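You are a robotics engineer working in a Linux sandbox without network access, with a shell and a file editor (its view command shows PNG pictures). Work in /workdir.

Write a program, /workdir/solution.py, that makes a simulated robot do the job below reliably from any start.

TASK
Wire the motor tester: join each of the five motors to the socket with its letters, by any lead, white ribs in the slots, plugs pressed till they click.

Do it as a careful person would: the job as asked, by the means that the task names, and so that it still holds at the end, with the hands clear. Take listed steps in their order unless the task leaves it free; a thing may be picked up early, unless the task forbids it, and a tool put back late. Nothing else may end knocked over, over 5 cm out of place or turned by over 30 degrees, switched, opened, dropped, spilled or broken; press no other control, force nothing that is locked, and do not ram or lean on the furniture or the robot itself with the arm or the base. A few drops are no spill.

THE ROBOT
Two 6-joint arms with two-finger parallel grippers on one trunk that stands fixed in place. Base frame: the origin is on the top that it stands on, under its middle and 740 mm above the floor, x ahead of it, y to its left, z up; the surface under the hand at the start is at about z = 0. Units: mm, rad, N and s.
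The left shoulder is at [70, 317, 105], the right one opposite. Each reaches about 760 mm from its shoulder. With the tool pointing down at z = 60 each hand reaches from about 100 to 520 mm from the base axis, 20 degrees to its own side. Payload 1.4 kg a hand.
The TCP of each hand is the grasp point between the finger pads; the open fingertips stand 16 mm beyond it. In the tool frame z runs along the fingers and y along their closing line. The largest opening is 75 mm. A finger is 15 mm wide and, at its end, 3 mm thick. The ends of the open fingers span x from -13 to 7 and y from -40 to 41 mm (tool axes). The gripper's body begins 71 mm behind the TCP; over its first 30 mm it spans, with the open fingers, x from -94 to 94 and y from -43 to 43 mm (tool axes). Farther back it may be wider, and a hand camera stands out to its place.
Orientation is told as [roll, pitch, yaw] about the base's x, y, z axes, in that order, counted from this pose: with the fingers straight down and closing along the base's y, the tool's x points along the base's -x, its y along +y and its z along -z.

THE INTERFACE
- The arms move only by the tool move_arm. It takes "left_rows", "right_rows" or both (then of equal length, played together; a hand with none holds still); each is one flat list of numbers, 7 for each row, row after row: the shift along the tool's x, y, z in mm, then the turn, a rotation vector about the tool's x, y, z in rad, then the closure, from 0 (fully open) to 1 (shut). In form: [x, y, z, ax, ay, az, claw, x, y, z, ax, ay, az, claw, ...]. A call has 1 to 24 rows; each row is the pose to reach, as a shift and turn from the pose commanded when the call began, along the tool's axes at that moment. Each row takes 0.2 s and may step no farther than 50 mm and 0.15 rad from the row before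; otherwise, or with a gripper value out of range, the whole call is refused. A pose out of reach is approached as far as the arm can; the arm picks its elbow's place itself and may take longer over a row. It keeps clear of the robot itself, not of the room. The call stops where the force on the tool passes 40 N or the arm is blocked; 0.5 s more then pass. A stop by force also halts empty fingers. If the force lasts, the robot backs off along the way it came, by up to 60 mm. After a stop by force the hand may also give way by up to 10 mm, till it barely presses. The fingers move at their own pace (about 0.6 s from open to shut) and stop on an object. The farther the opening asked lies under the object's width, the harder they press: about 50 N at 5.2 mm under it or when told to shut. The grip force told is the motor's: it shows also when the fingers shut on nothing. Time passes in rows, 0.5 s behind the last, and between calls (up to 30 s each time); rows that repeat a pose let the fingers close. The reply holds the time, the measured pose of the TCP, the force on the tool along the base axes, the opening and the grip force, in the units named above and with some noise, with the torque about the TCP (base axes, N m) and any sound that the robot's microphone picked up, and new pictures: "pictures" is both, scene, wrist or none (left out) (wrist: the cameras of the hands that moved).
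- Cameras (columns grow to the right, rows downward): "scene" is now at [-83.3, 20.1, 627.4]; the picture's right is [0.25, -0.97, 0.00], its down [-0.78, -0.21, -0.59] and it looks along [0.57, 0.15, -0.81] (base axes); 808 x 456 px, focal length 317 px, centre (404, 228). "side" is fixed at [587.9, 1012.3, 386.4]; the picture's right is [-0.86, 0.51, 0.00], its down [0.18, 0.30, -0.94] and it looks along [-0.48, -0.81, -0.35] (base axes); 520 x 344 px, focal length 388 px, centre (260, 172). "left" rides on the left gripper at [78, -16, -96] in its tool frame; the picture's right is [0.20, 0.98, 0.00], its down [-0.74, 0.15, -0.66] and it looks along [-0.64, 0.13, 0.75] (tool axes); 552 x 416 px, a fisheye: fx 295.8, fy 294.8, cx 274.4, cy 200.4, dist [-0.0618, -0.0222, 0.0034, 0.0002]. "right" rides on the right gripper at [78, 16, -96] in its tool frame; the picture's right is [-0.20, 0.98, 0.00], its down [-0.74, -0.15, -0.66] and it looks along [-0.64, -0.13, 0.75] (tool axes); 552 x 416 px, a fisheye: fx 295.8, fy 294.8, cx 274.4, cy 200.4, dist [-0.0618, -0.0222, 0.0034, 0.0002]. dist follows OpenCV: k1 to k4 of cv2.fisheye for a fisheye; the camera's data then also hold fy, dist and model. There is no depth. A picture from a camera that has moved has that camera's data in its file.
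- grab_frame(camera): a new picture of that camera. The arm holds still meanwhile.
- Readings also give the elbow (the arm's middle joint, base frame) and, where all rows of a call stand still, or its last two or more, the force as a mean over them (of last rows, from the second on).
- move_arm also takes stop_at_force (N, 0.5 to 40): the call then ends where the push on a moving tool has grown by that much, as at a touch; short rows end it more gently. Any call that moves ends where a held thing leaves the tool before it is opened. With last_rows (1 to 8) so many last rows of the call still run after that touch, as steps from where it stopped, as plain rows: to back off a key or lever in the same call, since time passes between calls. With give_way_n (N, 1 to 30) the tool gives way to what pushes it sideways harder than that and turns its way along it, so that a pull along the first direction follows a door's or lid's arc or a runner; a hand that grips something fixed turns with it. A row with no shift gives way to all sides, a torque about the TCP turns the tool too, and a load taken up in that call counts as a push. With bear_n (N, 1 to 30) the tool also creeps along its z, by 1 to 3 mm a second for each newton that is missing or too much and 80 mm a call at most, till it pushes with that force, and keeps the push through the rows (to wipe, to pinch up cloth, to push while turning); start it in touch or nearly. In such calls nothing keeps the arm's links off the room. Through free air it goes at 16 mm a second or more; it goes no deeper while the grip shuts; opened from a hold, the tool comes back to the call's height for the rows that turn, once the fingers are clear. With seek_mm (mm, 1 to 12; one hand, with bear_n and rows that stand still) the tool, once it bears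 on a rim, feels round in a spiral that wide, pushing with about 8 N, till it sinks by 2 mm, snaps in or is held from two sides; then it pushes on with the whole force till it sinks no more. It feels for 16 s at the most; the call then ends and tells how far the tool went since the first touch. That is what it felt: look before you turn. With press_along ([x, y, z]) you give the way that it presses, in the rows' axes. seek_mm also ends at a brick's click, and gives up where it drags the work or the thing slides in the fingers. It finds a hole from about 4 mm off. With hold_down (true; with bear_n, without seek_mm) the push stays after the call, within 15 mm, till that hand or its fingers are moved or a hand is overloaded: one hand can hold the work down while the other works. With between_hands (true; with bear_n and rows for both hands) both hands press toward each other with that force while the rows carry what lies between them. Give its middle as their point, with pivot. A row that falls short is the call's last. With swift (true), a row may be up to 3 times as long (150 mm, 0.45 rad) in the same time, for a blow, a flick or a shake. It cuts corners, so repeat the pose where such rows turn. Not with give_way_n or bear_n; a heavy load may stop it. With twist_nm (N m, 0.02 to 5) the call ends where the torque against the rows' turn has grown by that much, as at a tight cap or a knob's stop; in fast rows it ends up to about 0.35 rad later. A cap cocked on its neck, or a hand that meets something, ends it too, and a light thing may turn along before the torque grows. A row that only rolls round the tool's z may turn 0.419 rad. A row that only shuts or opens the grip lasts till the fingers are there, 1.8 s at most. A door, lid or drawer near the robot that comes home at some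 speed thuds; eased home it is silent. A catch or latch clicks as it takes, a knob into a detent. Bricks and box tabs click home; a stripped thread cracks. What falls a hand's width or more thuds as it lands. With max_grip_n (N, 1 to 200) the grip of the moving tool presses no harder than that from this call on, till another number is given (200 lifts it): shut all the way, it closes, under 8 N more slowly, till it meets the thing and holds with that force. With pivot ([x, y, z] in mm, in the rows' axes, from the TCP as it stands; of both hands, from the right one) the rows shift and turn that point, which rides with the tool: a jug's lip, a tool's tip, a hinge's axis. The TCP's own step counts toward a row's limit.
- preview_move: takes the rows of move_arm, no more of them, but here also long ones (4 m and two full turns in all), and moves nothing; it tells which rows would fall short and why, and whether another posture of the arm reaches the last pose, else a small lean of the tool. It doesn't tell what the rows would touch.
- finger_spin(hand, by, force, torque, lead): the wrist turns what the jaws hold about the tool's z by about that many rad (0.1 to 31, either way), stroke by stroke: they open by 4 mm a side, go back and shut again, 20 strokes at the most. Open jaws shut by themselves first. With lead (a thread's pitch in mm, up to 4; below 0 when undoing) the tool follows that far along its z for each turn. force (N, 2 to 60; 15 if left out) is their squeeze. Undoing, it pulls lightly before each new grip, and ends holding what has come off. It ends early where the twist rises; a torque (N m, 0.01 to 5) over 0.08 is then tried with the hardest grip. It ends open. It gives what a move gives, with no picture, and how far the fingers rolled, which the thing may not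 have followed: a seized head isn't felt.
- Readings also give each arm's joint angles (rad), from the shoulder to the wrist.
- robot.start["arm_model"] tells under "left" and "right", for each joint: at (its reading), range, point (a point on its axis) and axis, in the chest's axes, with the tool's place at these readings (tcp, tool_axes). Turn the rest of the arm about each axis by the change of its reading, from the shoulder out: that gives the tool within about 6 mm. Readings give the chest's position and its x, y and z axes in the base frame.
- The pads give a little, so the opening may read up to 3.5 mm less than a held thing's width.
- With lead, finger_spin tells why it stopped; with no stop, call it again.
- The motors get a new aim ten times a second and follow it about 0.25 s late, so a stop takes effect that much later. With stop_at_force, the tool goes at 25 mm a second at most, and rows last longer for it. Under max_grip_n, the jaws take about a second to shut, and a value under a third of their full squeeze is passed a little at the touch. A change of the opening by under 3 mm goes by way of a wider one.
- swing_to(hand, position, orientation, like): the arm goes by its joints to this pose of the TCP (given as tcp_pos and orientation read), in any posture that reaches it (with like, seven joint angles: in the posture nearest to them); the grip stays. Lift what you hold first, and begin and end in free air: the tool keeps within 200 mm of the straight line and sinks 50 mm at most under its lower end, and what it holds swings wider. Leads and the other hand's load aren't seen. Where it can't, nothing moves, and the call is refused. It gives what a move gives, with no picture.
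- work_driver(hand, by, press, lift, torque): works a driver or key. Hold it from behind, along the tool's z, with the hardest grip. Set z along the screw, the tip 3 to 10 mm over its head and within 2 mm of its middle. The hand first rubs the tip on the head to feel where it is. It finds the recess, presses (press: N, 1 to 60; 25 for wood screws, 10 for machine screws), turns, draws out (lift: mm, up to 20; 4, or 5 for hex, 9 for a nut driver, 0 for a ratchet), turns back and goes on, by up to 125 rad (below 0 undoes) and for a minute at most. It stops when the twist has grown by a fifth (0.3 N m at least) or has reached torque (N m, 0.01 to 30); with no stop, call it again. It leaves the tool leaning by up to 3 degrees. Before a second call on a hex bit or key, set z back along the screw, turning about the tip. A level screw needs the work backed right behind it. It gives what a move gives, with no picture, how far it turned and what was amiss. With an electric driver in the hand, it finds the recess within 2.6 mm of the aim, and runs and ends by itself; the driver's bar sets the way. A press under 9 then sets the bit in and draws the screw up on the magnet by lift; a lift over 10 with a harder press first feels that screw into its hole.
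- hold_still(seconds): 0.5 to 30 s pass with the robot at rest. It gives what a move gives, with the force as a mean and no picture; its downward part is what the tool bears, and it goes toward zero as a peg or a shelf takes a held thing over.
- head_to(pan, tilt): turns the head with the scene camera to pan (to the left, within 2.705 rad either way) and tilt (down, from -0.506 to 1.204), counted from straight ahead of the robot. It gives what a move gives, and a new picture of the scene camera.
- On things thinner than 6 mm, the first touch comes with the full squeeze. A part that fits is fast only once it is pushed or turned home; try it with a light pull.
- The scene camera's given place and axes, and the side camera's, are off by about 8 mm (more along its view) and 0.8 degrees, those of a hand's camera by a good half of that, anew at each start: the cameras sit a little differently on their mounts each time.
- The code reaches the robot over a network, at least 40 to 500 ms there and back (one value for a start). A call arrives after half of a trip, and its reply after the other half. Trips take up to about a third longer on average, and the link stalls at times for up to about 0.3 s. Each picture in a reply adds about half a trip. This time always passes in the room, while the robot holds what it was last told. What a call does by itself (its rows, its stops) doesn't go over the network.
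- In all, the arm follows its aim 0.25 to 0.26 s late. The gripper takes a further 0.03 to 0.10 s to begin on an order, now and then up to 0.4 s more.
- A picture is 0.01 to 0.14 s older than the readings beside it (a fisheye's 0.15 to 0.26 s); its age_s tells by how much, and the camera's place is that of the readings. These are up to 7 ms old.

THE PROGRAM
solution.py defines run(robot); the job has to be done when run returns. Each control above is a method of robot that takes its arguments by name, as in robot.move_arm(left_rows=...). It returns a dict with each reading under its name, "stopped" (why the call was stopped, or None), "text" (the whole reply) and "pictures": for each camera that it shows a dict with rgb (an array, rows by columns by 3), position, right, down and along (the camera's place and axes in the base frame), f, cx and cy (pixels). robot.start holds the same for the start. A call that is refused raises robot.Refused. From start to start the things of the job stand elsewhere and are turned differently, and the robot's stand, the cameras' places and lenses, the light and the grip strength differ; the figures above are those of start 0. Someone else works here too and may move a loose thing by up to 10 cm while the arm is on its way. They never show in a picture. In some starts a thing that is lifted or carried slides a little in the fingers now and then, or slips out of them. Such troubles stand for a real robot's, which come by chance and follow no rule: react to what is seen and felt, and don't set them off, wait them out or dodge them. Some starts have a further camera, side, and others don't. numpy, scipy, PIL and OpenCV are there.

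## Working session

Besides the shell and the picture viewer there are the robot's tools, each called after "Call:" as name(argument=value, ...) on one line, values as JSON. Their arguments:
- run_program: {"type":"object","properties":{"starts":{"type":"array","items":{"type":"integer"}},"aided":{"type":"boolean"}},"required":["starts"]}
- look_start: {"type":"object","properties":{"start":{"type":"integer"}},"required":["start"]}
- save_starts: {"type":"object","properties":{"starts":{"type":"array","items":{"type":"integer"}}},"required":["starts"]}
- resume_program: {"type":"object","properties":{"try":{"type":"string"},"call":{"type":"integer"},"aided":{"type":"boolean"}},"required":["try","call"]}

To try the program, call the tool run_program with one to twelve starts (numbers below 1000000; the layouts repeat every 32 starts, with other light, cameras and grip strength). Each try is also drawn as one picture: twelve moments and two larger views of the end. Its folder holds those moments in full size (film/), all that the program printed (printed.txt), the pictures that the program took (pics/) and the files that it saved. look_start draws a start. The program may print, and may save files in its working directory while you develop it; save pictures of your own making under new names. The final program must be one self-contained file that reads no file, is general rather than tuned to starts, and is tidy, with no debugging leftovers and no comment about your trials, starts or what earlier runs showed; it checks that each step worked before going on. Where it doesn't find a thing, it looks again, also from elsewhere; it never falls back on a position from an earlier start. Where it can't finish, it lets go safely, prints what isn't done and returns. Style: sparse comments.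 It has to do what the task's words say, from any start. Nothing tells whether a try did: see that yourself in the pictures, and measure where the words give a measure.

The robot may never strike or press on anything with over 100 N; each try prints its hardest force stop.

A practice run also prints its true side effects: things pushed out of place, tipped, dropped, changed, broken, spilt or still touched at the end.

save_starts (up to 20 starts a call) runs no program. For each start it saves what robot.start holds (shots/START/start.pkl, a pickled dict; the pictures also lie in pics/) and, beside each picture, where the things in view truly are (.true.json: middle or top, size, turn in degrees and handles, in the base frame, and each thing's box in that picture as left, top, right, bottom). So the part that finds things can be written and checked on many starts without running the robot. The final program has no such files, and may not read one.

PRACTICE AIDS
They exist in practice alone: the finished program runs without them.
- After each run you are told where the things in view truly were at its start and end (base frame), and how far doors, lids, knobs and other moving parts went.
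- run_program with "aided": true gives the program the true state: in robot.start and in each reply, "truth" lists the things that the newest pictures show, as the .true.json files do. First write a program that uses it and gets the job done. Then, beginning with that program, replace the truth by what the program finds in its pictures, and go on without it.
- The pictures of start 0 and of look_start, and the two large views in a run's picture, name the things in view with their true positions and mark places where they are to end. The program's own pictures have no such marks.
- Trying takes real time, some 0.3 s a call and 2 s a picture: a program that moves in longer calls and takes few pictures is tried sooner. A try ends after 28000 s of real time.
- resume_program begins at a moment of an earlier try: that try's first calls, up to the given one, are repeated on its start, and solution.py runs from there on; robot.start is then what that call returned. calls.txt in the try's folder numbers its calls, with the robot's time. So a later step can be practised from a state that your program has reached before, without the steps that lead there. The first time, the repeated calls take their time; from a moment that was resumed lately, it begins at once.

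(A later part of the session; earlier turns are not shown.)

```bash
cd /workdir && cat src/s3_plug.py src/s4_arm.py
```

```text
# ---------------------------------------------------------------- plugs and fingers
PLUG = [block((-6.3, 6.3), (-8.05, 8.05), (-16, 6), 1.25), block((-4.1, 4.1), (-6.9, 6.9), (6, 16), 0.4),
        block((0, 5.7), (-1.6, 1.6), (6, 16))]
RELIEF = block((-2.8, 2.8), (-2.8, 2.8), (-26, -16), 1.5)
RIB = np.array([[6.35, y, z] for y in (-1.83, 1.83) for z in (-14.75, 5.2)])

def finger(width, side, sections=((16, -4.6, 2.76), (-2, -20.8, 5.9))):
    return np.array([[x, side * (width / 2 + y), z] for z, back, thick in sections for x in (6.55, back) for y in (0.1, thick)])

def finger_hulls(cam, X, width, sides=(-1, 1)):
    return [hull(cam, apply(X, finger(width, side, sections))) for side in sides
            for sections in (((16, -4.6, 2.76), (-2, -20.8, 5.9)), ((-2, -20.8, 5.9), (-55, -55, 26)))]

def fit_fingers(cam, rgb, X, width, bench):
    """Pose of the tool in the camera's frame from the outlines of the fingertips, and the share of them found."""
    image = rgb.astype(np.float32)
    dark = np.clip((0.5 - image[..., 0] / bench[0]) / 0.15 + 0.5, 0, 1).astype(np.float32)
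    def edge_points(X, side):
        P, N = outline(cam, X, [finger(width, side)], step=1.5)
        return P[P[:, 2] > -1.9], N[P[:, 2] > -1.9]
    shifts = np.stack(np.meshgrid(np.arange(-28, 29.0), np.arange(-28, 29.0)), -1).reshape(-1, 1, 2)
    tips, seen = np.array([[6.5, side * (width / 2 + 1), 14] for side in (-1, 1)]), []
    for side, tip in zip((-1, 1), tips):
        P, N = edge_points(X, side)
        U = project(cam, apply(X, P))
        score = (sample(dark, U - 1.5 * N + shifts) - sample(dark, U + 2 * N + shifts)).mean(1)
        seen.append(project(cam, apply(X, tip)) + shifts[score.argmax(), 0])
    place = lambda x: pose(rot(x[3:]), np.zeros(3)) @ X @ pose(p=x[:3])
    prior = lambda x: x * [0.05, 0.05, 0.05, 60, 60, 60]
    x = gauss_newton(lambda x: np.r_[(project(cam, apply(place(x), tips)) - seen).ravel(), prior(x) * 3], np.zeros(6), 0, 1)[0]
    for reach in (4, 2, 2):
        P, N = (np.concatenate(v) for v in zip(*[edge_points(place(x), side) for side in (-1, 1)]))
        U = project(cam, apply(place(x), P))
        at, strength = find_edges(image, dark, U, N, reach)
        k = strength > 0.5
        E = (U + at[:, None] * N)[k]
        x, r, _ = gauss_newton(lambda x: np.r_[((project(cam, apply(place(x), P[k])) - E) * N[k]).sum(1), prior(x)], x, k.sum(), 0.5)
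    return place(x), (np.abs(r[:-6]) < 0.6).sum() / len(P)


class View:
    """A picture with the pose of its camera and the outlines of what hides part of it."""

    def __init__(self, cam, C, bench, hidden=()):
        self.cam, self.C, self.X, self.bench, self.hidden = cam, C, inv(C), bench, hidden
        self.image, self.likes = cam['rgb'].astype(np.float32), {}

    def like(self, colour):
        if colour not in self.likes:
            self.likes[colour] = likeness(self.image, colour, self.bench).astype(np.float32)
        return self.likes[colour]

    def pixels(self, P):
        return project(self.cam, apply(self.X, P))

    def shows(self, p):
        """Whether the point is well within the picture and not behind a finger."""
        u = self.pixels(p)
        return norm(u - [self.cam['cx'], self.cam['cy']]) < 260 and 20 < u[1] < 290 and all(outside(h, u) > 10 for h in self.hidden)

    def patches(self, colour):
        """Where patches of this colour and of about a plug's size are, if they lie on something; the likeliest first."""
        mask = cv2.morphologyEx(np.uint8(self.like(colour) > 0.5), cv2.MORPH_OPEN, np.ones((3, 3), np.uint8))
        mask = cv2.morphologyEx(mask, cv2.MORPH_CLOSE, np.ones((9, 9), np.uint8))
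        _, _, stats, centres = cv2.connectedComponentsWithStats(mask)
        found = []
        for area, centre in zip(stats[1:, cv2.CC_STAT_AREA], centres[1:]):
            eye, d = self.C[:3, 3], self.C[:3, :3] @ ray(self.cam, centre)
            if area < 25 or d[2] > -0.3:
                continue
            line = eye + np.arange(60.0, 700, 2)[:, None] * d
            p = line[np.argmax(line[:, 2] < support(line) + 8)]
            size = area * (norm(p - eye) / self.cam['f']) ** 2
            if 80 < size < 1500:
                found.append((abs(np.log(size / 480)), p))
        return [p for _, p in sorted(found, key=lambda f: f[0])]

    def plug_edges(self, colour, P, reach):
        """Points on the plug's outline and its rib's, their normals, the pixels found for them, and which way they grow."""
        X, like, found = self.X @ P, self.like(colour), []
        facing = -X[:3, 0] @ X[:3, 3] > 0.3 * norm(X[:3, 3])
        for parts, inside, grow in [(PLUG, like, 1)] + [([RIB], 1 - like, 0)] * int(facing):
            points, N = outline(self.cam, X, parts, self.hidden)
            if len(points):
                U = project(self.cam, apply(X, points))
                at, strength = find_edges(self.image, inside, U, N, reach if grow else min(reach, 3))
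                found.append(np.c_[points, N, U + at[:, None] * N, np.full(len(at), grow)][strength > 0.35])
        return np.concatenate(found + [np.zeros((0, 8))])

    def plug_match(self, colour, P):
        """0..1: how well the picture shows a plug of this colour with the pose P."""
        X, S = self.X @ P, 3
        U = project(self.cam, apply(X, np.concatenate(PLUG + [RELIEF])))
        low, high = np.maximum(U.min(0) - 6, 0).astype(int), np.minimum(U.max(0) + 7, self.image.shape[1::-1]).astype(int)
        if (high - low).min() < 8:
            return 0.0

        def mask(outlines):
            m = np.zeros(((high - low) * S)[::-1], np.uint8)
            for U in outlines:
                cv2.fillConvexPoly(m, np.int32(((U - low + 0.5) * S - 0.5) * 16), 255, shift=4)
            return cv2.resize(m, tuple(high - low), interpolation=cv2.INTER_AREA) / 255.0
        body, rib, relief = (mask(hull(self.cam, apply(X, V))[1] for V in parts) for parts in (PLUG, [RIB], [RELIEF]))
        rib *= -X[:3, 0] @ apply(X, RIB[0]) > 0
        if X[:3, 2] @ apply(X, [0, 0, -16]) > 0:
            body *= 1 - relief
        relief *= 1 - body
        shown = 1 - mask(h[1] for h in self.hidden)
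        box = slice(low[1], high[1]), slice(low[0], high[0])
        like, want = self.like(colour)[box] * shown, body * (1 - rib) * shown
        near = cv2.dilate(np.uint8(body > 0.5), np.ones((9, 9), np.uint8))
        light = self.image[box].max(-1) / self.bench[0]
        weight = (near + 2 * cv2.dilate(rib, np.ones((3, 3)))) * np.clip(light / 0.08 - 1, 0.2, 1)
        overlap = (np.minimum(like, want) * weight).sum() / ((np.maximum(like, want) * weight).sum() + 20)
        return overlap * (0.85 + 0.15 * (((light < 0.42) * relief * shown).sum() + 2) / ((relief * shown).sum() + 4))

    def rib_evidence(self, colour, P):
        """Above 0 if the white rib shows where the pose P has it, below 0 if it should and doesn't."""
        X = self.X @ P
        facing = -X[:3, 0] @ unit(apply(X, [6.3, 0, -5]))
        U = project(self.cam, apply(X, [[[6.3, y, z] for z in np.linspace(-13, 3, 9)] for y in (0, -4.6, 4.6)]))
        shown = np.all([outside(h, U[0]) > 1 for h in self.hidden] + [np.ones(9, bool)], 0)
        if facing < 0.15 or shown.sum() < 4:
            return 0.0
        I = sample(self.image, U)[:, shown]
        pale = I.min(-1) / (I.max(-1) + 4)
        brighter = I[0].min(-1) > I[1:].min((0, 2)) + 4
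        return min(1, (facing - 0.15) / 0.25) * (np.mean(np.clip((pale[0] - pale[1:].min(0)) / 0.25, 0, 1) * brighter) - 0.5)


def fit_plug(views, colour, place, x, prior, reaches=(6, 3, 2, 2)):
    """Fit x so that a plug with the pose place(x) lies on its edges in the views. Gives x and how well it matches.

    The first view counts as exact; the others may be off by a pixel or two.
    """
    n = len(x)
    x = np.r_[x, np.zeros(2 * len(views) - 1)]

    def poses(x):
        P = place(x[:n])
        return [P] + [shifted(P, v.C[:3, :2] @ d) for v, d in zip(views[1:], x[n + 1:].reshape(-1, 2))]
    for reach in reaches:
        edges = [v.plug_edges(colour, P, reach) for v, P in zip(views, poses(x))]
        count = sum(len(e) for e in edges)
        if count < 10:
            return x[:n], 0.0

        def residual(x):
            gaps = [((v.pixels(apply(P, e[:, :3])) - e[:, 5:7]) * e[:, 3:5]).sum(1) + x[n] * e[:, 7]
                    for v, P, e in zip(views, poses(x), edges)]
            return np.concatenate(gaps + [prior(x[:n]), x[n:n + 1] * 3, x[n + 1:] * 1.5])
        x = gauss_newton(residual, x, count, 0.25 * reach, 2)[0]
    return x[:n], np.mean([v.plug_match(colour, P) + 0.15 * v.rib_evidence(colour, P) for v, P in zip(views, poses(x))])


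SKIN = np.concatenate([V[:8] + t * (V[8:] - V[:8]) for V in PLUG[:2] for t in (0, 0.33, 0.67, 1)])


def height_over_support(P):
    points = apply(P, SKIN)
    return (points[:, 2] - support(points, 2)).min()


def slid(view, P, height):
    """The pose P moved along the line of sight to this height."""
    d = P[:3, 3] - view.C[:3, 3]
    return shifted(P, d * (height - P[2, 3]) / d[2])


def refit_plug(views, colour, P, stiffness=(0.02, 0.02, 0.02, 2, 2, 2), contact=0.6, reaches=(6, 3, 2, 2), afloat=0.0):
    """The best pose near P. Pictures tell distance poorly, so the plug is drawn toward what it would lie on."""
    floor = support(apply(P, SKIN), 2) + afloat

    def prior(x):
        gap = (apply(P @ twist(x), SKIN)[:, 2] - floor).min()
        return np.r_[x * stiffness, contact * 8 * np.tanh(gap / 8) if gap > 0 else contact * gap]
    x, match = fit_plug(views, colour, lambda x: P @ twist(x), np.zeros(6), prior, reaches)
    return P @ twist(x), match


def rolled(P, angle):
    return P @ pose(rot([0, 0, angle]))


def guess_plug(view, colour, p):
    """A few poses, with different axes, that suit the patch at p."""
    guesses = [pose(rot([0, 0, yaw]) @ rot([0, dip, 0]) @ axes(UP, [1, 0, 0]) @ rot([0, 0, roll]), p)
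               for yaw in rad(np.arange(0, 360, 20)) for dip in rad([0, 30, 60]) for roll in rad([0, 90])]
    guesses = [slid(view, P, P[2, 3] - np.clip(height_over_support(P), -14, 9)) for P in guesses]
    guesses.sort(key=lambda P: -view.plug_match(colour, P))
    guesses = guesses[:6] + [P @ pose(rot([np.pi, 0, 0])) for P in guesses[:2]]
    fits = sorted((refit_plug([view], colour, P, reaches=(6, 3, 2)) for P in guesses), key=lambda f: -f[1])
    return distinct_axes(fits)


def distinct_axes(fits):
    kept = []
    for P, match in fits:
        if match > fits[0][1] - 0.12 and all(P[:3, 2] @ Q[:3, 2] < np.cos(rad(18)) for Q in kept):
            kept.append(P)
    return kept[:3]


def identify_plug(views, colour, guesses):
    """Poses near these, with any roll, and how well each matches the views; the best first."""
    fits = [refit_plug(views, colour, P, reaches=(7, 4, 2)) for P in guesses] if len(views) > 1 else [(P, 0) for P in guesses]
    fits = sorted(fits, key=lambda f: -f[1])[:2]
    fits = [refit_plug(views, colour, rolled(P, roll), reaches=(4, 2, 2))
            for k, (P, _) in enumerate(fits) for roll in rad(np.arange(0, 360, 90 if k else 45))]
    return sorted(fits, key=lambda f: -f[1])


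def plain_to_see(views, colour, fits):
    """Whether the best of these fits has its rib in sight and no rival."""
    P, match = fits[0]
    rival = max([m for Q, m in fits if norm(rotvec(P[:3, :3].T @ Q[:3, :3])) > rad(40)], default=0)
    return match > max(0.7, rival + 0.04) and max(v.rib_evidence(colour, P) for v in views) > 0.2


class Hold:
    """How a plug sits between the fingers: its middle, its swing about the closing line, and its roll in quarter turns."""
    HINGE = np.array([2.5, 0.0, -15.3])

    def __init__(self, middle, swing, roll):
        self.middle, self.swing, self.roll = np.array(middle, float), swing, roll
        self.pose = pose(rot([0, swing, 0]) @ rot([0, 0, roll * np.pi / 2]), middle)
        self.nose = apply(self.pose, [0, 0, 16])
        self.width = 12.6 if roll % 2 else 16.1

    @classmethod
    def by_tail(cls, swing, roll, depth=4.0):
        """The hold from which the plug turns upright into the middle of the pads."""
        side = np.clip(swing / rad(30), -1, 1)
        return cls([0.5 * side - 1, 0, depth] - rot([0, swing, 0]) @ (cls.HINGE * [side, 0, 1]), swing, roll)

    def hinge(self, side):
        """The point of the tool about which the plug turns when its nose is pushed from this side."""
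        return self.middle + rot([0, self.swing, 0]) @ (self.HINGE * [side, 0, 1])

    def nearby(self, slides=(0, -4, 4), swings=(0, -0.25, 0.25)):
        """Holds into which this one may have slipped."""
        return ([Hold(self.middle + [d, 0, 0], self.swing, self.roll) for d in slides]
                + [self.swung(self.swing + s) for s in swings if s])

    def swung(self, swing):
        hinge = self.hinge(np.sign(self.swing - swing))
        return Hold(hinge + rot([0, swing - self.swing, 0]) @ (self.middle - hinge), swing, self.roll)


def fit_hold(view, colour, guesses):
    """The best hold near any of these, from a view in the tool's frame, and how well it matches."""
    fits = []
    for g in guesses:
        def place(x):
            R = rot([0, g.swing + x[3], 0]) @ rot([x[4], 0, 0]) @ rot([0, 0, g.roll * np.pi / 2 + x[5]])
            return pose(R, (g.middle - 12 * g.pose[:3, 2]) * [1, 0, 1] + x[:3] + 12 * R[:, 2])
        x, match = fit_plug([view], colour, place, np.zeros(6), lambda x: x * [0.05, 1.5, 2.0, 3, 10, 10])
        swing = g.swing + x[3]
        fits.append((Hold(apply(place(x), [0, 0, 16]) - rot([0, swing, 0]) @ [0, 0, 16], swing, g.roll), match))
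    return max(fits, key=lambda f: f[1])


# ---------------------------------------------------------------- the arm
JOINTS = [0, 1, 3, 4, 5, 6]
FRICTION = np.array([5.0, 9.0, 10.0, 7.0, 7.0, 7.0]) / 1000
STIFFNESS = np.array([80.0, 80, 80, 10, 10, 10]) * 1000
MASSES = [(1, 0.8), (1, 0.4), (2, 0.5), (2, 0.4), (3, 0.4), (5, 0.9)]


class Chain:
    """The left arm's kinematics as its motors read them, in the base frame."""

    def __init__(self, start):
        model, chest = start['arm_model']['left'], np.array(start['chest position'], float)
        self.zero, self.range, self.points, self.axes = (np.array(model[k], float)[JOINTS] for k in ('at', 'range', 'point', 'axis'))
        self.points += chest
        self.axes /= norm(self.axes, axis=1, keepdims=True)
        self.tool = pose(axes(np.array(model['tool_axes'][0]), model['tool_axes'][2]), chest + model['tcp'])

    def links(self, q):
        M, A, P = np.eye(4), [], []
        for axis, point, angle in zip(self.axes, self.points, q - self.zero):
            A.append(M[:3, :3] @ axis)
            P.append(M[:3, :3] @ point + M[:3, 3])
            R = rot(axis * angle)
            M = M @ pose(R, point - R @ point)
        return M @ self.tool, np.array(A), np.array(P)

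    def forward(self, q):
        return self.links(q)[0]

    def inverse(self, G, q):
        """Joint angles near q that give G, whatever the joints' ranges; None if there are none."""
        for _ in range(40):
            M, A, P = self.links(q)
            miss = np.r_[(G[:3, 3] - M[:3, 3]) / 200, rotvec(G[:3, :3] @ M[:3, :3].T)]
            if np.abs(miss).max() < 1e-4:
                return q
            J = np.vstack([np.cross(A, M[:3, 3] - P).T / 200, A.T])
            step = np.linalg.solve(J.T @ J + 1e-4 * np.eye(6), J.T @ miss)
            q = q + step * min(1, 0.5 / np.abs(step).max())
        return None

    def seed(self, G):
        """Joint angles to start the search for G from."""
        out = np.arctan2(*(G[:3, 3] - self.points[0])[1::-1])
        return np.array([-out, 0.2, 1.9, 1.2, np.pi / 2, (np.arctan2(G[1, 0], G[0, 0]) - out) % (2 * np.pi) - np.pi])

    def room(self, q):
        """How much nearer (mm) the hand may come to its own shoulder."""
        M, _, (foot, shoulder, elbow, *_) = self.links(q)
        camera, tcp, *sides = apply(M, [[78, -16, -96], [0, 0, 0], [0, 40, -85], [0, -40, -85]])
        return min(norm(camera - shoulder) - 75, from_segment(camera, shoulder, elbow) - 62,
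                   from_segment(tcp, foot * [1, 1, 0], foot) - 102, *(from_segment(p, shoulder, elbow) - 73 for p in sides))

    def slack(self, q):
        """Distance of the joints from their nearest stop."""
        return min((q - self.range[:, 0]).min(), (self.range[:, 1] - q).min())

    def load(self, q):
        """Rough torque of the arm's own weight at each joint."""
        M, A, P = self.links(q)
        centres = [(P[1] + P[2]) / 2, P[2], (P[2] + P[3]) / 2, P[3], P[4], apply(M, [0, 0, -110])]
        levers = np.array(centres)[:, None] - P
        weights = np.array([[m * (k <= last) for k in range(6)] for last, m in MASSES]) * 9.81e-3
        return (weights * (levers[..., 0] * A[:, 1] - levers[..., 1] * A[:, 0])).sum(0)


class Calibration:
    """Where the tool and its camera truly are, fitted to the hand camera's views of the tester.

    Unknowns: the base's pose, the joints' offsets, their sag under load and the camera's mount.
    """
    MEAN = np.r_[0, 0, 0, 0, -0.018, 0, np.zeros(6), 0.001, 0.003, 0.007, 0.015, np.zeros(6)]
    SPREAD = np.r_[20, 12, 5, 0.008, 0.008, 0.03, 0.01, 0.015, 0.025, 0.07, 0.035, 0.035,
                   0.0005, 0.002, 0.005, 0.006, 0.8, 0.8, 0.8, 0.007, 0.007, 0.007]
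    SCATTER = np.diag(np.repeat([0.5, 0.0025], 3) ** 2)

    def __init__(self, chain, board, mount):
        self.chain, self.board, self.first_mount, self.views = chain, board, mount, []
        self.x = np.zeros(len(self.MEAN))
        self.base, self.offsets, self.sag, self.mount = self.unpack(self.x)

    def unpack(self, x):
        mount = self.first_mount @ pose(rot(x[19:22]))
        return inv(self.board) @ twist(x[:6]), x[6:12], np.r_[0, x[12:16], 0], shifted(mount, x[16:19])

    def tool(self, q):
        return self.base @ self.chain.forward(q + self.offsets + self.sag * self.chain.load(q))

    def joints(self, G):
        G = inv(self.base) @ G
        true = self.chain.inverse(G, self.chain.seed(G))
        return None if true is None else true - self.offsets - self.sag * self.chain.load(true - self.offsets)

    def add(self, q, X, information):
        values, vectors = np.linalg.eigh(information @ np.linalg.inv(np.eye(6) + self.SCATTER @ information))
        self.views.append((q, self.chain.load(q), inv(X), (vectors * np.sqrt(np.maximum(values, 0))).T))
        self.views = self.views[:8] + self.views[8:][-24:]

        def residual(x):
            base, offsets, sag, mount = self.unpack(x)
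            misses = [root @ untwist(inv(base @ self.chain.forward(q + offsets + sag * load) @ mount) @ seen)
                      for q, load, seen, root in self.views]
            return np.r_[np.ravel(misses), (x - self.MEAN) / self.SPREAD]
        few = len(self.views) < 5
        self.x = gauss_newton(residual, self.x, 6 * len(self.views), 30 if few else 3, 4 if few else 1)[0]
        self.base, self.offsets, self.sag, self.mount = self.unpack(self.x)


class Blocked(Exception):
    """The arm was stopped or could not get where it was sent."""


class Arm:
    def __init__(self, robot, board):
        self.robot, self.chain, self.clicks, self.pops = robot, Chain(robot.start), 0, 0
        self.read(robot.start)
        self.command, self.claw = self.q, 1 - min(self.width, 75) / 75
        self.lag = np.array([-FRICTION, FRICTION])
        mount = inv(self.chain.forward(self.q)) @ camera_pose(robot.start['pictures']['left'])
        self.calibration = Calibration(self.chain, board, mount)
        self.synchronise()

    def read(self, reply):
        R = Rotation.from_euler('xyz', reply['left_orientation']).as_matrix() @ np.diag([-1.0, 1, -1])
        q = np.array(reply['left_joint angles'])[JOINTS]
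        exact = self.chain.inverse(pose(R, reply['left_tcp_pos']), q)
        self.q = q if exact is None else exact
        self.width, self.reply = reply['left_grip_width'], reply
        self.picture = reply['pictures'].get('left')
        self.clicks += str(reply.get('heard')).count('snap')
        self.pops += str(reply.get('heard')).count('pop')

    def synchronise(self):
        """Make the commanded pose, from which rows count, the one that was last read."""
        self.command, reply = self.q, self.reply
        try:
            self.read(self.robot.swing_to(hand='left', position=reply['left_tcp_pos'], orientation=reply['left_orientation'],
                                          like=reply['left_joint angles']))
        except self.robot.Refused:
            dbg('swing refused')
            pass

    @property
    def tool(self):
        return self.calibration.tool(self.q)

    @property
    def foot(self):
        return apply(self.calibration.base, self.chain.points[0]) * [1, 1, 0]

    def reaches(self, G, slack=0.04):
        q = self.calibration.joints(G)
        return q is not None and self.chain.slack(q) > slack and self.chain.room(q) > 0

    def eased(self, G):
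        """A pose near G that the arm can take."""
        for _ in range(25):
            q, out = self.calibration.joints(G), unit((G[:3, 3] - self.foot) * [1, 1, 0])
            if q is None:
                G = pose(rot(np.cross(out, UP) * 0.08) @ G[:3, :3], G[:3, 3] - 8 * out)
            elif q[3] > self.chain.range[3, 1] - 0.03:
                G = pose(rot(np.cross(out, UP) * (q[3] - self.chain.range[3, 1] + 0.04)) @ G[:3, :3], G[:3, 3])
            elif self.chain.room(q) < 4:
                G = shifted(G, out * (8 - self.chain.room(q)))
            else:
                break
        return G

    def follow(self, path, width=None, look=False, rest=0, **options):
        """Run through these joint angles."""
        if width is not None:
            self.claw = 1 - min(width, 75) / 75
        path = list(path) + [path[-1]] * (rest + 2 * look)
        while path:
            part, path = path[:24], path[24:]
            back = inv(self.chain.forward(self.command))
            rows = [float(v) for q in part for v in (*untwist(back @ self.chain.forward(q)), self.claw)]
            self.read(self.robot.move_arm(left_rows=rows, pictures='wrist' if look and not path else 'none', **options))
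            self.command = part[-1]
            if self.reply['stopped'] or 'out of reach' in self.reply['text']:
                stopped, picture = self.reply['stopped'], self.picture
                short = norm((self.chain.forward(self.q) - self.chain.forward(self.command))[:3, 3])
                dbg('  short', short, stopped, self.tool[:3, 3])
                self.synchronise()
                self.picture = picture
                if stopped or short > 18:
                    raise Blocked(stopped or 'out of reach')

    def between(self, a, b, step=35.0, turn=0.13):
        """Joint angles from a to b, close enough to each other to be rows."""
        n = 1
        while True:
            path = [a + (b - a) * k / n for k in range(n + 1)]
            poses = [self.chain.forward(q) for q in path]
            moves = np.array([untwist(inv(u) @ v) for u, v in zip(poses, poses[1:])])
            over = max(norm(moves[:, :3], axis=1).max() / step, norm(moves[:, 3:], axis=1).max() / turn)
            if over <= 1:
                return path[1:]
            n = max(n + 1, int(n * over))

    def aim(self, q, start, force):
        """The command that brings the soft joints from `start` to rest at q, with the fingertips exerting this force."""
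        M, A, P = self.chain.links(q + self.calibration.offsets)
        torque = np.cross(A, apply(M, [0, 0, 30]) - P) @ (force @ self.calibration.base[:3, :3])
        rising = np.clip((q - start) / 0.003 + 0.5, 0, 1)
        q = q + (1 - rising) * self.lag[0] + rising * self.lag[1] + torque / STIFFNESS
        return np.clip(q, self.chain.range[:, 0] + 0.004, self.chain.range[:, 1] - 0.004)

    def go(self, poses, step=35.0, turn=0.13, forces=None, free=True, **options):
        """Move through these poses of the tool; step and turn, per row, may be given for each of them.

        A move that ends in free air tells how far each joint trails its command.
        """
        path, last, n, ways = [self.command], self.q, len(poses), np.zeros(6)
        for G, force, s, t in zip(poses, np.zeros((n, 3)) if forces is None else forces, *np.broadcast_arrays(step, turn, range(n))[:2]):
            q = self.calibration.joints(G)
            if q is None:
                raise Blocked('out of reach')
            path += self.between(path[-1], self.aim(q, last, force), s, t)
            last, ways = q, q - last
        self.follow(path[1:], **options)
        dbg('    go', 'q', (self.q * 1000).round(), 'way', (ways * 1000).round(), 'lag', ((self.command - self.q) * 1000).round(1), 'err', (self.tool - poses[-1])[:3, 3], 'F' * (forces is not None))
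        if free and forces is None:
            for k, sign in enumerate((-1, 1)):
                lag = sign * np.clip(sign * (self.command - self.q), 0.3 * FRICTION, 4 * FRICTION)
                self.lag[k] = np.where(sign * ways > 0.002, lag, self.lag[k])

    def settle(self, G, tolerance, free=True):
        for _ in range(2):
            if norm(apply(self.tool, [0, 0, 12]) - apply(G, [0, 0, 12])) > tolerance:
                self.go([G], step=5, free=free)

    def route(self, G, height):
        """Poses that lead up from here, across at this height, and to above G."""
        ends = [self.eased(shifted(M, UP * max(0, height - M[2, 3]))) for M in (self.tool, G)]
        a, b = (self.calibration.joints(M) for M in ends)
        if a is None or b is None:
            raise Blocked('out of reach')
        n = int(np.abs(b - a).max() / 0.45) + 1
        across = [self.calibration.tool(a + (b - a) * k / n) for k in range(1, n)]
        return [ends[0]] + [self.eased(shifted(M, UP * max(0, height - M[2, 3]))) for M in across] + [ends[1]]

    def travel(self, G, height, **options):
        poses = self.route(G, height)
        self.go(poses + [G], step=[35] * len(poses) + [22], **options)

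    def grip(self, width, **options):
        self.follow([self.command], width=width, rest=1, **options)
```

```bash
cd /workdir && cat src/s5_plan.py src/dbg.py
```

```text
# ---------------------------------------------------------------- planning
SOCKET_AXES = axes(np.array([-1.0, 0, 0]), -UP)
WALLS = ([(np.array([x, side * 132.5, 30]), np.array([0, -side, 0.0]), 0.0) for side in (1, -1) for x in (-88, -68, -47)]
         + [(np.array([63, side * 161.3, 52]), np.array([0, -side, 0.0]), 0.0) for side in (1, -1)]
         + [(np.array([x, y, 30]), np.array([n, 0, 0.0]), cost) for x, n, cost in ((-34, -1, 0.8), (-101, 1, 0.2))
            for y in (-122, -75, -25, 25, 75, 122)])
LEAD_REACH = 270.0


def fingertips(width):
    """Points on the fingers' last 18 mm."""
    return np.array([[x, side * (width / 2 + y), z] for side in (-1, 1)
                     for z, back, thick in ((16, -4.6, 2.8), (7, -13, 4.4), (-2, -21, 5.9))
                     for x in np.linspace(6.5, back, 3) for y in (0, thick)])


def hand(width):
    """Points on the rest of the hand and its camera."""
    heel = [(-30, -10, 9), (-36, -17, 11), (-43, -25, 14), (-50, -30, 16), (-56, -35, 18), (-66, -39, 20), (-75, -43, 21), (-94, -49, 24)]
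    front = [(x, z, thick) for x in (6.5, -15) for z, thick in ((-11, 9), (-21, 13), (-33, 17), (-49, 24))]
    fingers = [[x, side * (width / 2 + y), z] for side in (-1, 1) for x, z, thick in heel + front for y in (0, thick / 2, thick)]
    body = [[x, y, z] for x in (-94, -68, -42, -16, 8) for y in (-43, -20, 0, 20, 43) for z in (-71, -110, -190)]
    camera = [[x, y, z] for x in (40, 72, 96) for y in (-29, -5) for z in (-94, -120)]
    return np.array(fingers + body + camera, float)


def seated_pose(socket, depth=10.0):
    return pose(SOCKET_AXES, SOCKETS[socket] + (16 - depth) * UP)


class Planner:
    def __init__(self, arm, seated):
        self.arm, self.seated = arm, seated

    def clearance(self, P, more=()):
        """Least distance of these points from the tester, the seated plugs, the arm's foot and the mast."""
        plugs = [[SOCKETS[s] - (w, w + 1.7, 0), SOCKETS[s] + (w, w + 1.7, top)] for s in self.seated for w, top in ((6.3, 22), (2.5, 36))]
        solids = np.array([*SOLIDS, *plugs, *more])
        d = np.maximum(solids[:, 0] - P[:, None], P[:, None] - solids[:, 1])
        gaps = [(norm(np.maximum(d, 0), axis=-1) + np.minimum(d.max(-1), 0)).min(), P[:, 2].min()]
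        mast = self.arm.calibration.base[:3, 3]
        for centre, radius, top in ((self.arm.foot, 45, 130), (mast, 54, 55), (mast, 34, 600)):
            gaps.append(np.maximum(norm(P[:, :2] - centre[:2], axis=1) - radius, P[:, 2] - top).min())
        return min(gaps)

    def crowding(self, G, width):
        """0 where the hand has ample room, over 1 where it would touch something."""
        P = apply(G, hand(width))
        sign = np.minimum(P[:, 0] - 140 - 0.55 * P[:, 2], 310 - np.abs(P[:, 1])).max()
        return max(0, 1.1 - self.clearance(P) / 12) + np.clip(sign / 60, 0, 0.5)

    def tangle(self, G):
        """0..1: how deep the hand reaches in among the leads that are plugged in."""
        P, depth = apply(G, hand(16)), 0.0
        for colour in set(self.seated.values()):
            ends = [SOCKETS[s][:2] for s, c in self.seated.items() if c == colour]
            gap = norm(P[:, None, :2] - np.linspace(ends[0], ends[-1], 8), axis=-1).min(1)
            depth = max(depth, (np.clip((45 - gap) / 30, 0, 1) * np.clip((185 - P[:, 2]) / 60, 0, 1)).max())
        return depth

    def swings(self, socket, roll):
        """The swings at which a plug held with this roll can be pressed into the socket."""
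        good = []
        for swing in rad(np.arange(-24, 25, 4)):
            hold = Hold.by_tail(swing, roll, 8)
            poses = [seated_pose(socket, d) @ inv(hold.pose) for d in (-15, 10, 28)]
            if all(self.arm.reaches(G) for G in poses) and self.crowding(poses[1], 24) < 0.8:
                good.append(swing)
        return good

    def pivot_path(self, hold, goal, point, inward, lean):
        """Tool poses that turn the plug to the swing `goal` with its nose against the wall under this point."""
        side = np.sign(hold.swing - goal)
        first = -side * lean if abs(hold.swing - goal) > rad(35) else -goal
        slant, hinge = side * (hold.swing + first), hold.hinge(side)
        poses = []
        for t in np.linspace(1, 0, max(0, int(slant / rad(8))) + 2):
            angle = slant * t
            rise = 20 - np.clip(hinge[2], 2, 10) - 31 * (1 - np.cos(angle)) + np.sin(angle) * (4 - 6 * np.cos(angle))
            R = leaning(side * inward, first + (-goal - first) * np.clip(1 - 3 * t, 0, 1))
            back = 31.3 * np.sin(angle) + (hold.width < 14) * 1.8 + 3.5 * np.cos(angle)
            poses.append(pose(R, point - back * inward + rise * UP - R @ hinge))
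        return poses, slant

    def pivot(self, hold, goal, start, socket, anchor):
        """The best wall to turn the plug against: (cost, (point, direction of the push, lean)), or None."""
        options = []
        for point, inward, cost in WALLS:
            if anchor is not None and norm((point - anchor)[:2]) > LEAD_REACH:
                continue
            detour = norm((point - start)[:2]) + 0.5 * norm((point - SOCKETS[socket])[:2])
            for lean in rad([20, 10, 0] if abs(hold.swing - goal) > rad(35) else [0]):
                poses, slant = self.pivot_path(hold, goal, point, inward, lean)
                options.append((cost + detour / 300 + 2.5 * max(0, slant - rad(50)), poses, (point, inward, lean)))
        best = None
        for cost, poses, wall in sorted(options, key=lambda o: o[0]):
            if best and cost > best[0]:
                break
            keys = [shifted(poses[0], -9 * wall[1]), poses[-2], shifted(poses[-1], 12 * wall[1])]
            if all(self.arm.reaches(G, 0.03) for G in keys):
                crowding = max(self.crowding(G, 16) for G in (poses[0], poses[-2], shifted(poses[-1], 4 * wall[1])))
                cost += crowding + 0.8 * self.tangle(poses[-1])
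                if crowding < 1 and (not best or cost < best[0]):
                    best = cost, wall
        return best

    def grasp_pose(self, P, swing, roll):
        """(tool pose, hold, cost) for a plug with the pose P, or None."""
        closing = P[:3, :3] @ rot([0, 0, -roll * np.pi / 2])[:, 1]
        turn = min(rad([0, 4, -4, 8, -8]), key=lambda t: max(0.15, abs((rot(P[:3, 2] * t) @ closing)[2])) + 0.2 * abs(t))
        G = P @ pose(rot([0, 0, turn])) @ inv(Hold.by_tail(swing, roll).pose)
        if -G[2, 2] < np.cos(rad(45)):
            return None
        tips = apply(G, np.r_[fingertips(24), fingertips(16)])
        for lift in np.arange(max(0, 0.2 - tips[:, 2].min()), 8, 0.5):
            if self.clearance(tips + lift * UP) > 0.1:
                G = shifted(G, lift * UP)
                return G, Hold(apply(inv(G), P[:3, 3]), swing, roll), max(0, lift - 4) / 3
        return None

    def grasps(self, P, rolls=range(4)):
        """(cost, tool pose, hold) of every way to take the plug. At a small swing the palm would push on its lead."""
        found = []
        for roll in rolls:
            for swing in rad(np.arange(-110, 111, 5)):
                grasp = self.grasp_pose(P, swing, roll)
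                if grasp is None:
                    continue
                G, hold, cost = grasp
                crowding = self.crowding(G, 26)
                if crowding < 1 and self.arm.reaches(G, 0.05) and self.arm.reaches(shifted(G, 30 * way_out(G)), 0.02):
                    steep = max(0, np.arccos(-G[2, 2]) - rad(20))
                    awkward = min(2 * max(0, rad(65) - abs(swing)), 1.2) + 0.8 * max(0, abs(swing) - rad(65))
                    found.append((cost + crowding + self.tangle(G) + awkward + 1.5 * steep + 0.4 * (roll % 2), G, hold))
        return sorted(found, key=lambda g: g[0])

    def choose(self, P, socket, anchor):
        """(cost, hold, whether the plug can then be plugged in) of the best grasp, or None."""
        grasps, swings, best, tried = self.grasps(P), {}, None, set()
        for cost, G, hold in grasps:
            if hold.roll not in swings:
                swings[hold.roll] = self.swings(socket, hold.roll)
            if not swings[hold.roll] or hold.roll in tried:
                continue
            tried.add(hold.roll)
            if not fits(hold.swing, swings[hold.roll]):
                pivot = self.pivot(hold, middle_swing(swings[hold.roll]), P[:3, 3], socket, anchor)
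                if pivot is None:
                    continue
                cost += 0.5 * pivot[0] + 0.3 * (hold.swing < 0)
            cost += 0.1 * max(0, 5 - len(swings[hold.roll]))
            if best is None or cost < best[0]:
                best = cost, hold, True
        return best or (grasps and (grasps[0][0] + 5, grasps[0][2], False)) or None

    def lookout(self, p, towards):
        """A tool pose from which the camera sees the point p aslant, from the side `towards` as nearly as may be."""
        options, points = [], np.r_[fingertips(70), hand(70)]
        for h in map(heading, rad(np.arange(0, 360, 15))):
            for height, back in ((70, 40), (100, 50), (70, 0), (100, -20), (130, -20)):
                G = self.arm.eased(pose(leaning(h, 0), p + height * UP + back * h))
                if self.arm.reaches(G, 0.02) and self.clearance(apply(G, points)) > 20:
                    camera = G @ self.arm.calibration.mount
                    sight = camera[:3, 3] - p
                    blocked = max(0, 6 - self.clearance(p + np.linspace(0.08, 0.6, 14)[:, None] * sight))
                    off = np.arccos(unit(apply(inv(camera), p)) @ unit([0, -0.2, 1]))
                    risk = 2 * self.tangle(G) + 2 * self.crowding(G, 70)
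                    options.append((norm(sight) / 80 + blocked / 3 + 3 * max(0, off - 0.25) + risk - 3 * unit(sight) @ towards, G))
                    if not blocked and not risk:
                        break
        return min(options, key=lambda o: o[0])[1] if options else None

    def resting_place(self, hold, anchor, avoid):
        """A tool pose that lays the held plug down across the line to the arm's foot, where it can be taken from either side."""
        here, side, options = self.arm.tool, np.sign(hold.swing) or 1, []
        lean = side * np.clip(np.pi / 2 - abs(hold.swing), rad(-20), rad(22))
        for x in range(-160, 101, 20):
            for y in range(-320, 321, 20):
                p = np.array([x, y, 0.0])
                span = 200 if anchor is None else norm((p - anchor)[:2])
                if span > LEAD_REACH or abs(y) < 205 and x > -140 and abs(x) > 10:
                    continue
                inward = np.arctan2(*(self.arm.foot - p)[1::-1])
                for turn in rad([-103, 103]):
                    h = heading(inward + turn)
                    natural = here[:3, 0] * side if anchor is None else unit((p - anchor) * [1, 1, 0])
                    near = min([norm((p - o)[:2]) for o in avoid] + [60])
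                    cost = (norm((p - here[:3, 3])[:2]) / 200 - side * h @ natural + max(0, 190 - span) / 60
                            + (60 - near) / 15 + 0.7 * (abs(y) < 205) + 1.0 * (abs(y) < 205 and x > -140))
                    options.append((cost, p, h))
        for _, p, h in sorted(options, key=lambda o: o[0])[:150]:
            R = leaning(h, lean)
            G = pose(R, p - R @ hold.middle)
            P = apply(G, np.r_[fingertips(24), apply(hold.pose, np.concatenate(PLUG))])
            G = shifted(G, UP * (0.5 - (P[:, 2] - support(P)).min()))
            if G[2, 3] < 55 and self.arm.reaches(G) and self.crowding(G, 26) < 0.3:
                return G
        return None


def way_out(G):
    """The steepest way up from a grasp along which neither finger meets the plug."""
    return unit(UP - G[2, 1] * G[:3, 1])


def fits(swing, swings):
    return min(abs(swing - s) for s in swings) < rad(5)


def middle_swing(swings):
    """The swing nearest to straight that leaves some room to both sides."""
    low, high = min(swings) + rad(6), max(swings) - rad(6)
    return np.clip(rad(2), low, high) if low < high else (low + high) / 2

import pickle as _pickle, time as _time
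np.set_printoptions(suppress=True,precision=1,linewidth=250)
_log=[]; _snaps=[]; _n=[0]; CAP=1e9
class TimeUp(BaseException): pass
def dbg(*a):
    open('log.txt','a').write(' '.join(str(x) for x in a)+'\n')
def deg(x): return np.degrees(x)
def ncall(): return _n[0]
_read=Arm.read
def _read2(self,reply):
    _read(self,reply); _n[0]+=reply is not self.robot.start
    if reply.get('heard'): dbg('  HEARD',reply['heard'],'call',_n[0])
    if reply['clock']>CAP and self.width>40: raise TimeUp()
Arm.read=_read2
def truths(job,col):
    B=inv(pose(None,np.r_[np.round((job.arm.calibration.board[:2,3]-[297,270])/50)*50+[297,270],0]))
    return [(apply(B,t['centre']),t['yaw'],t['tilt']) for t in job.arm.reply.get('truth',[]) if t['name']==col+' lead plug']
def truth(job,col):
    return ' '.join(f"<{c.round()} y{y:.0f} t{t}>" for c,y,t in truths(job,col))
def true_hold(job,col):
    T=[apply(inv(job.arm.tool),t[0]) for t in truths(job,col)]
    return 'T'+str(min(T,key=norm).round()) if T else ''
def draw(v,P,r=45,s=3,text='',parts=None):
    m=v.pixels(P[:3,3]).round().astype(int); im=cv2.copyMakeBorder(np.ascontiguousarray(v.cam['rgb'][...,::-1]),r,r,r,r,0); m=np.clip(m,0,np.array(v.cam['rgb'].shape[1::-1])-1)
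    t=cv2.resize(im[m[1]:m[1]+2*r,m[0]:m[0]+2*r],None,fx=s,fy=s,interpolation=cv2.INTER_CUBIC); X=v.X@P; t=(255*(t/255.)**.75).astype(np.uint8)
    for V in parts or PLUG+[RELIEF]+[RIB]*int(-X[:3,0]@X[:3,3]>0):
        h=hull(v.cam,apply(X,V)); cv2.polylines(t,[np.int32(((h[1]-m+r+.5)*s-.5)*16)],True,(0,255,255),1,cv2.LINE_AA,4)
    cv2.putText(t,text,(3,14),0,.45,(255,255,255),1); return t
def snap(v,P,text,job,col):
    n=len(_snaps); _snaps.append(n); cv2.imwrite(f'snap{n:03d}.jpg',draw(v,P,s=2,text=f'{n} {text}')); dbg('      snap',n)
    d=dict(n=n,text=text,cam={k:x for k,x in v.cam.items() if k!='rgb'},call=_n[0],C=v.C,bench=v.bench,hidden=v.hidden,P=P,colour=col,truth=truths(job,col),
           tool=job.arm.tool,seen=getattr(job,'seen_tool',None),width=job.arm.width,seated=dict(job.seated),mount=job.arm.calibration.mount,clock=job.arm.reply['clock'])
    _pickle.dump(d,open('views.pkl','ab'))
def finish(job):
    print('seated',len(job.seated),'t',job.arm.reply['clock']); dbg('END seated',len(job.seated),'t',job.arm.reply['clock'])
    job.robot.grab_frame(camera='scene')
    try: job.robot.grab_frame(camera='side')
    except Exception: pass
```

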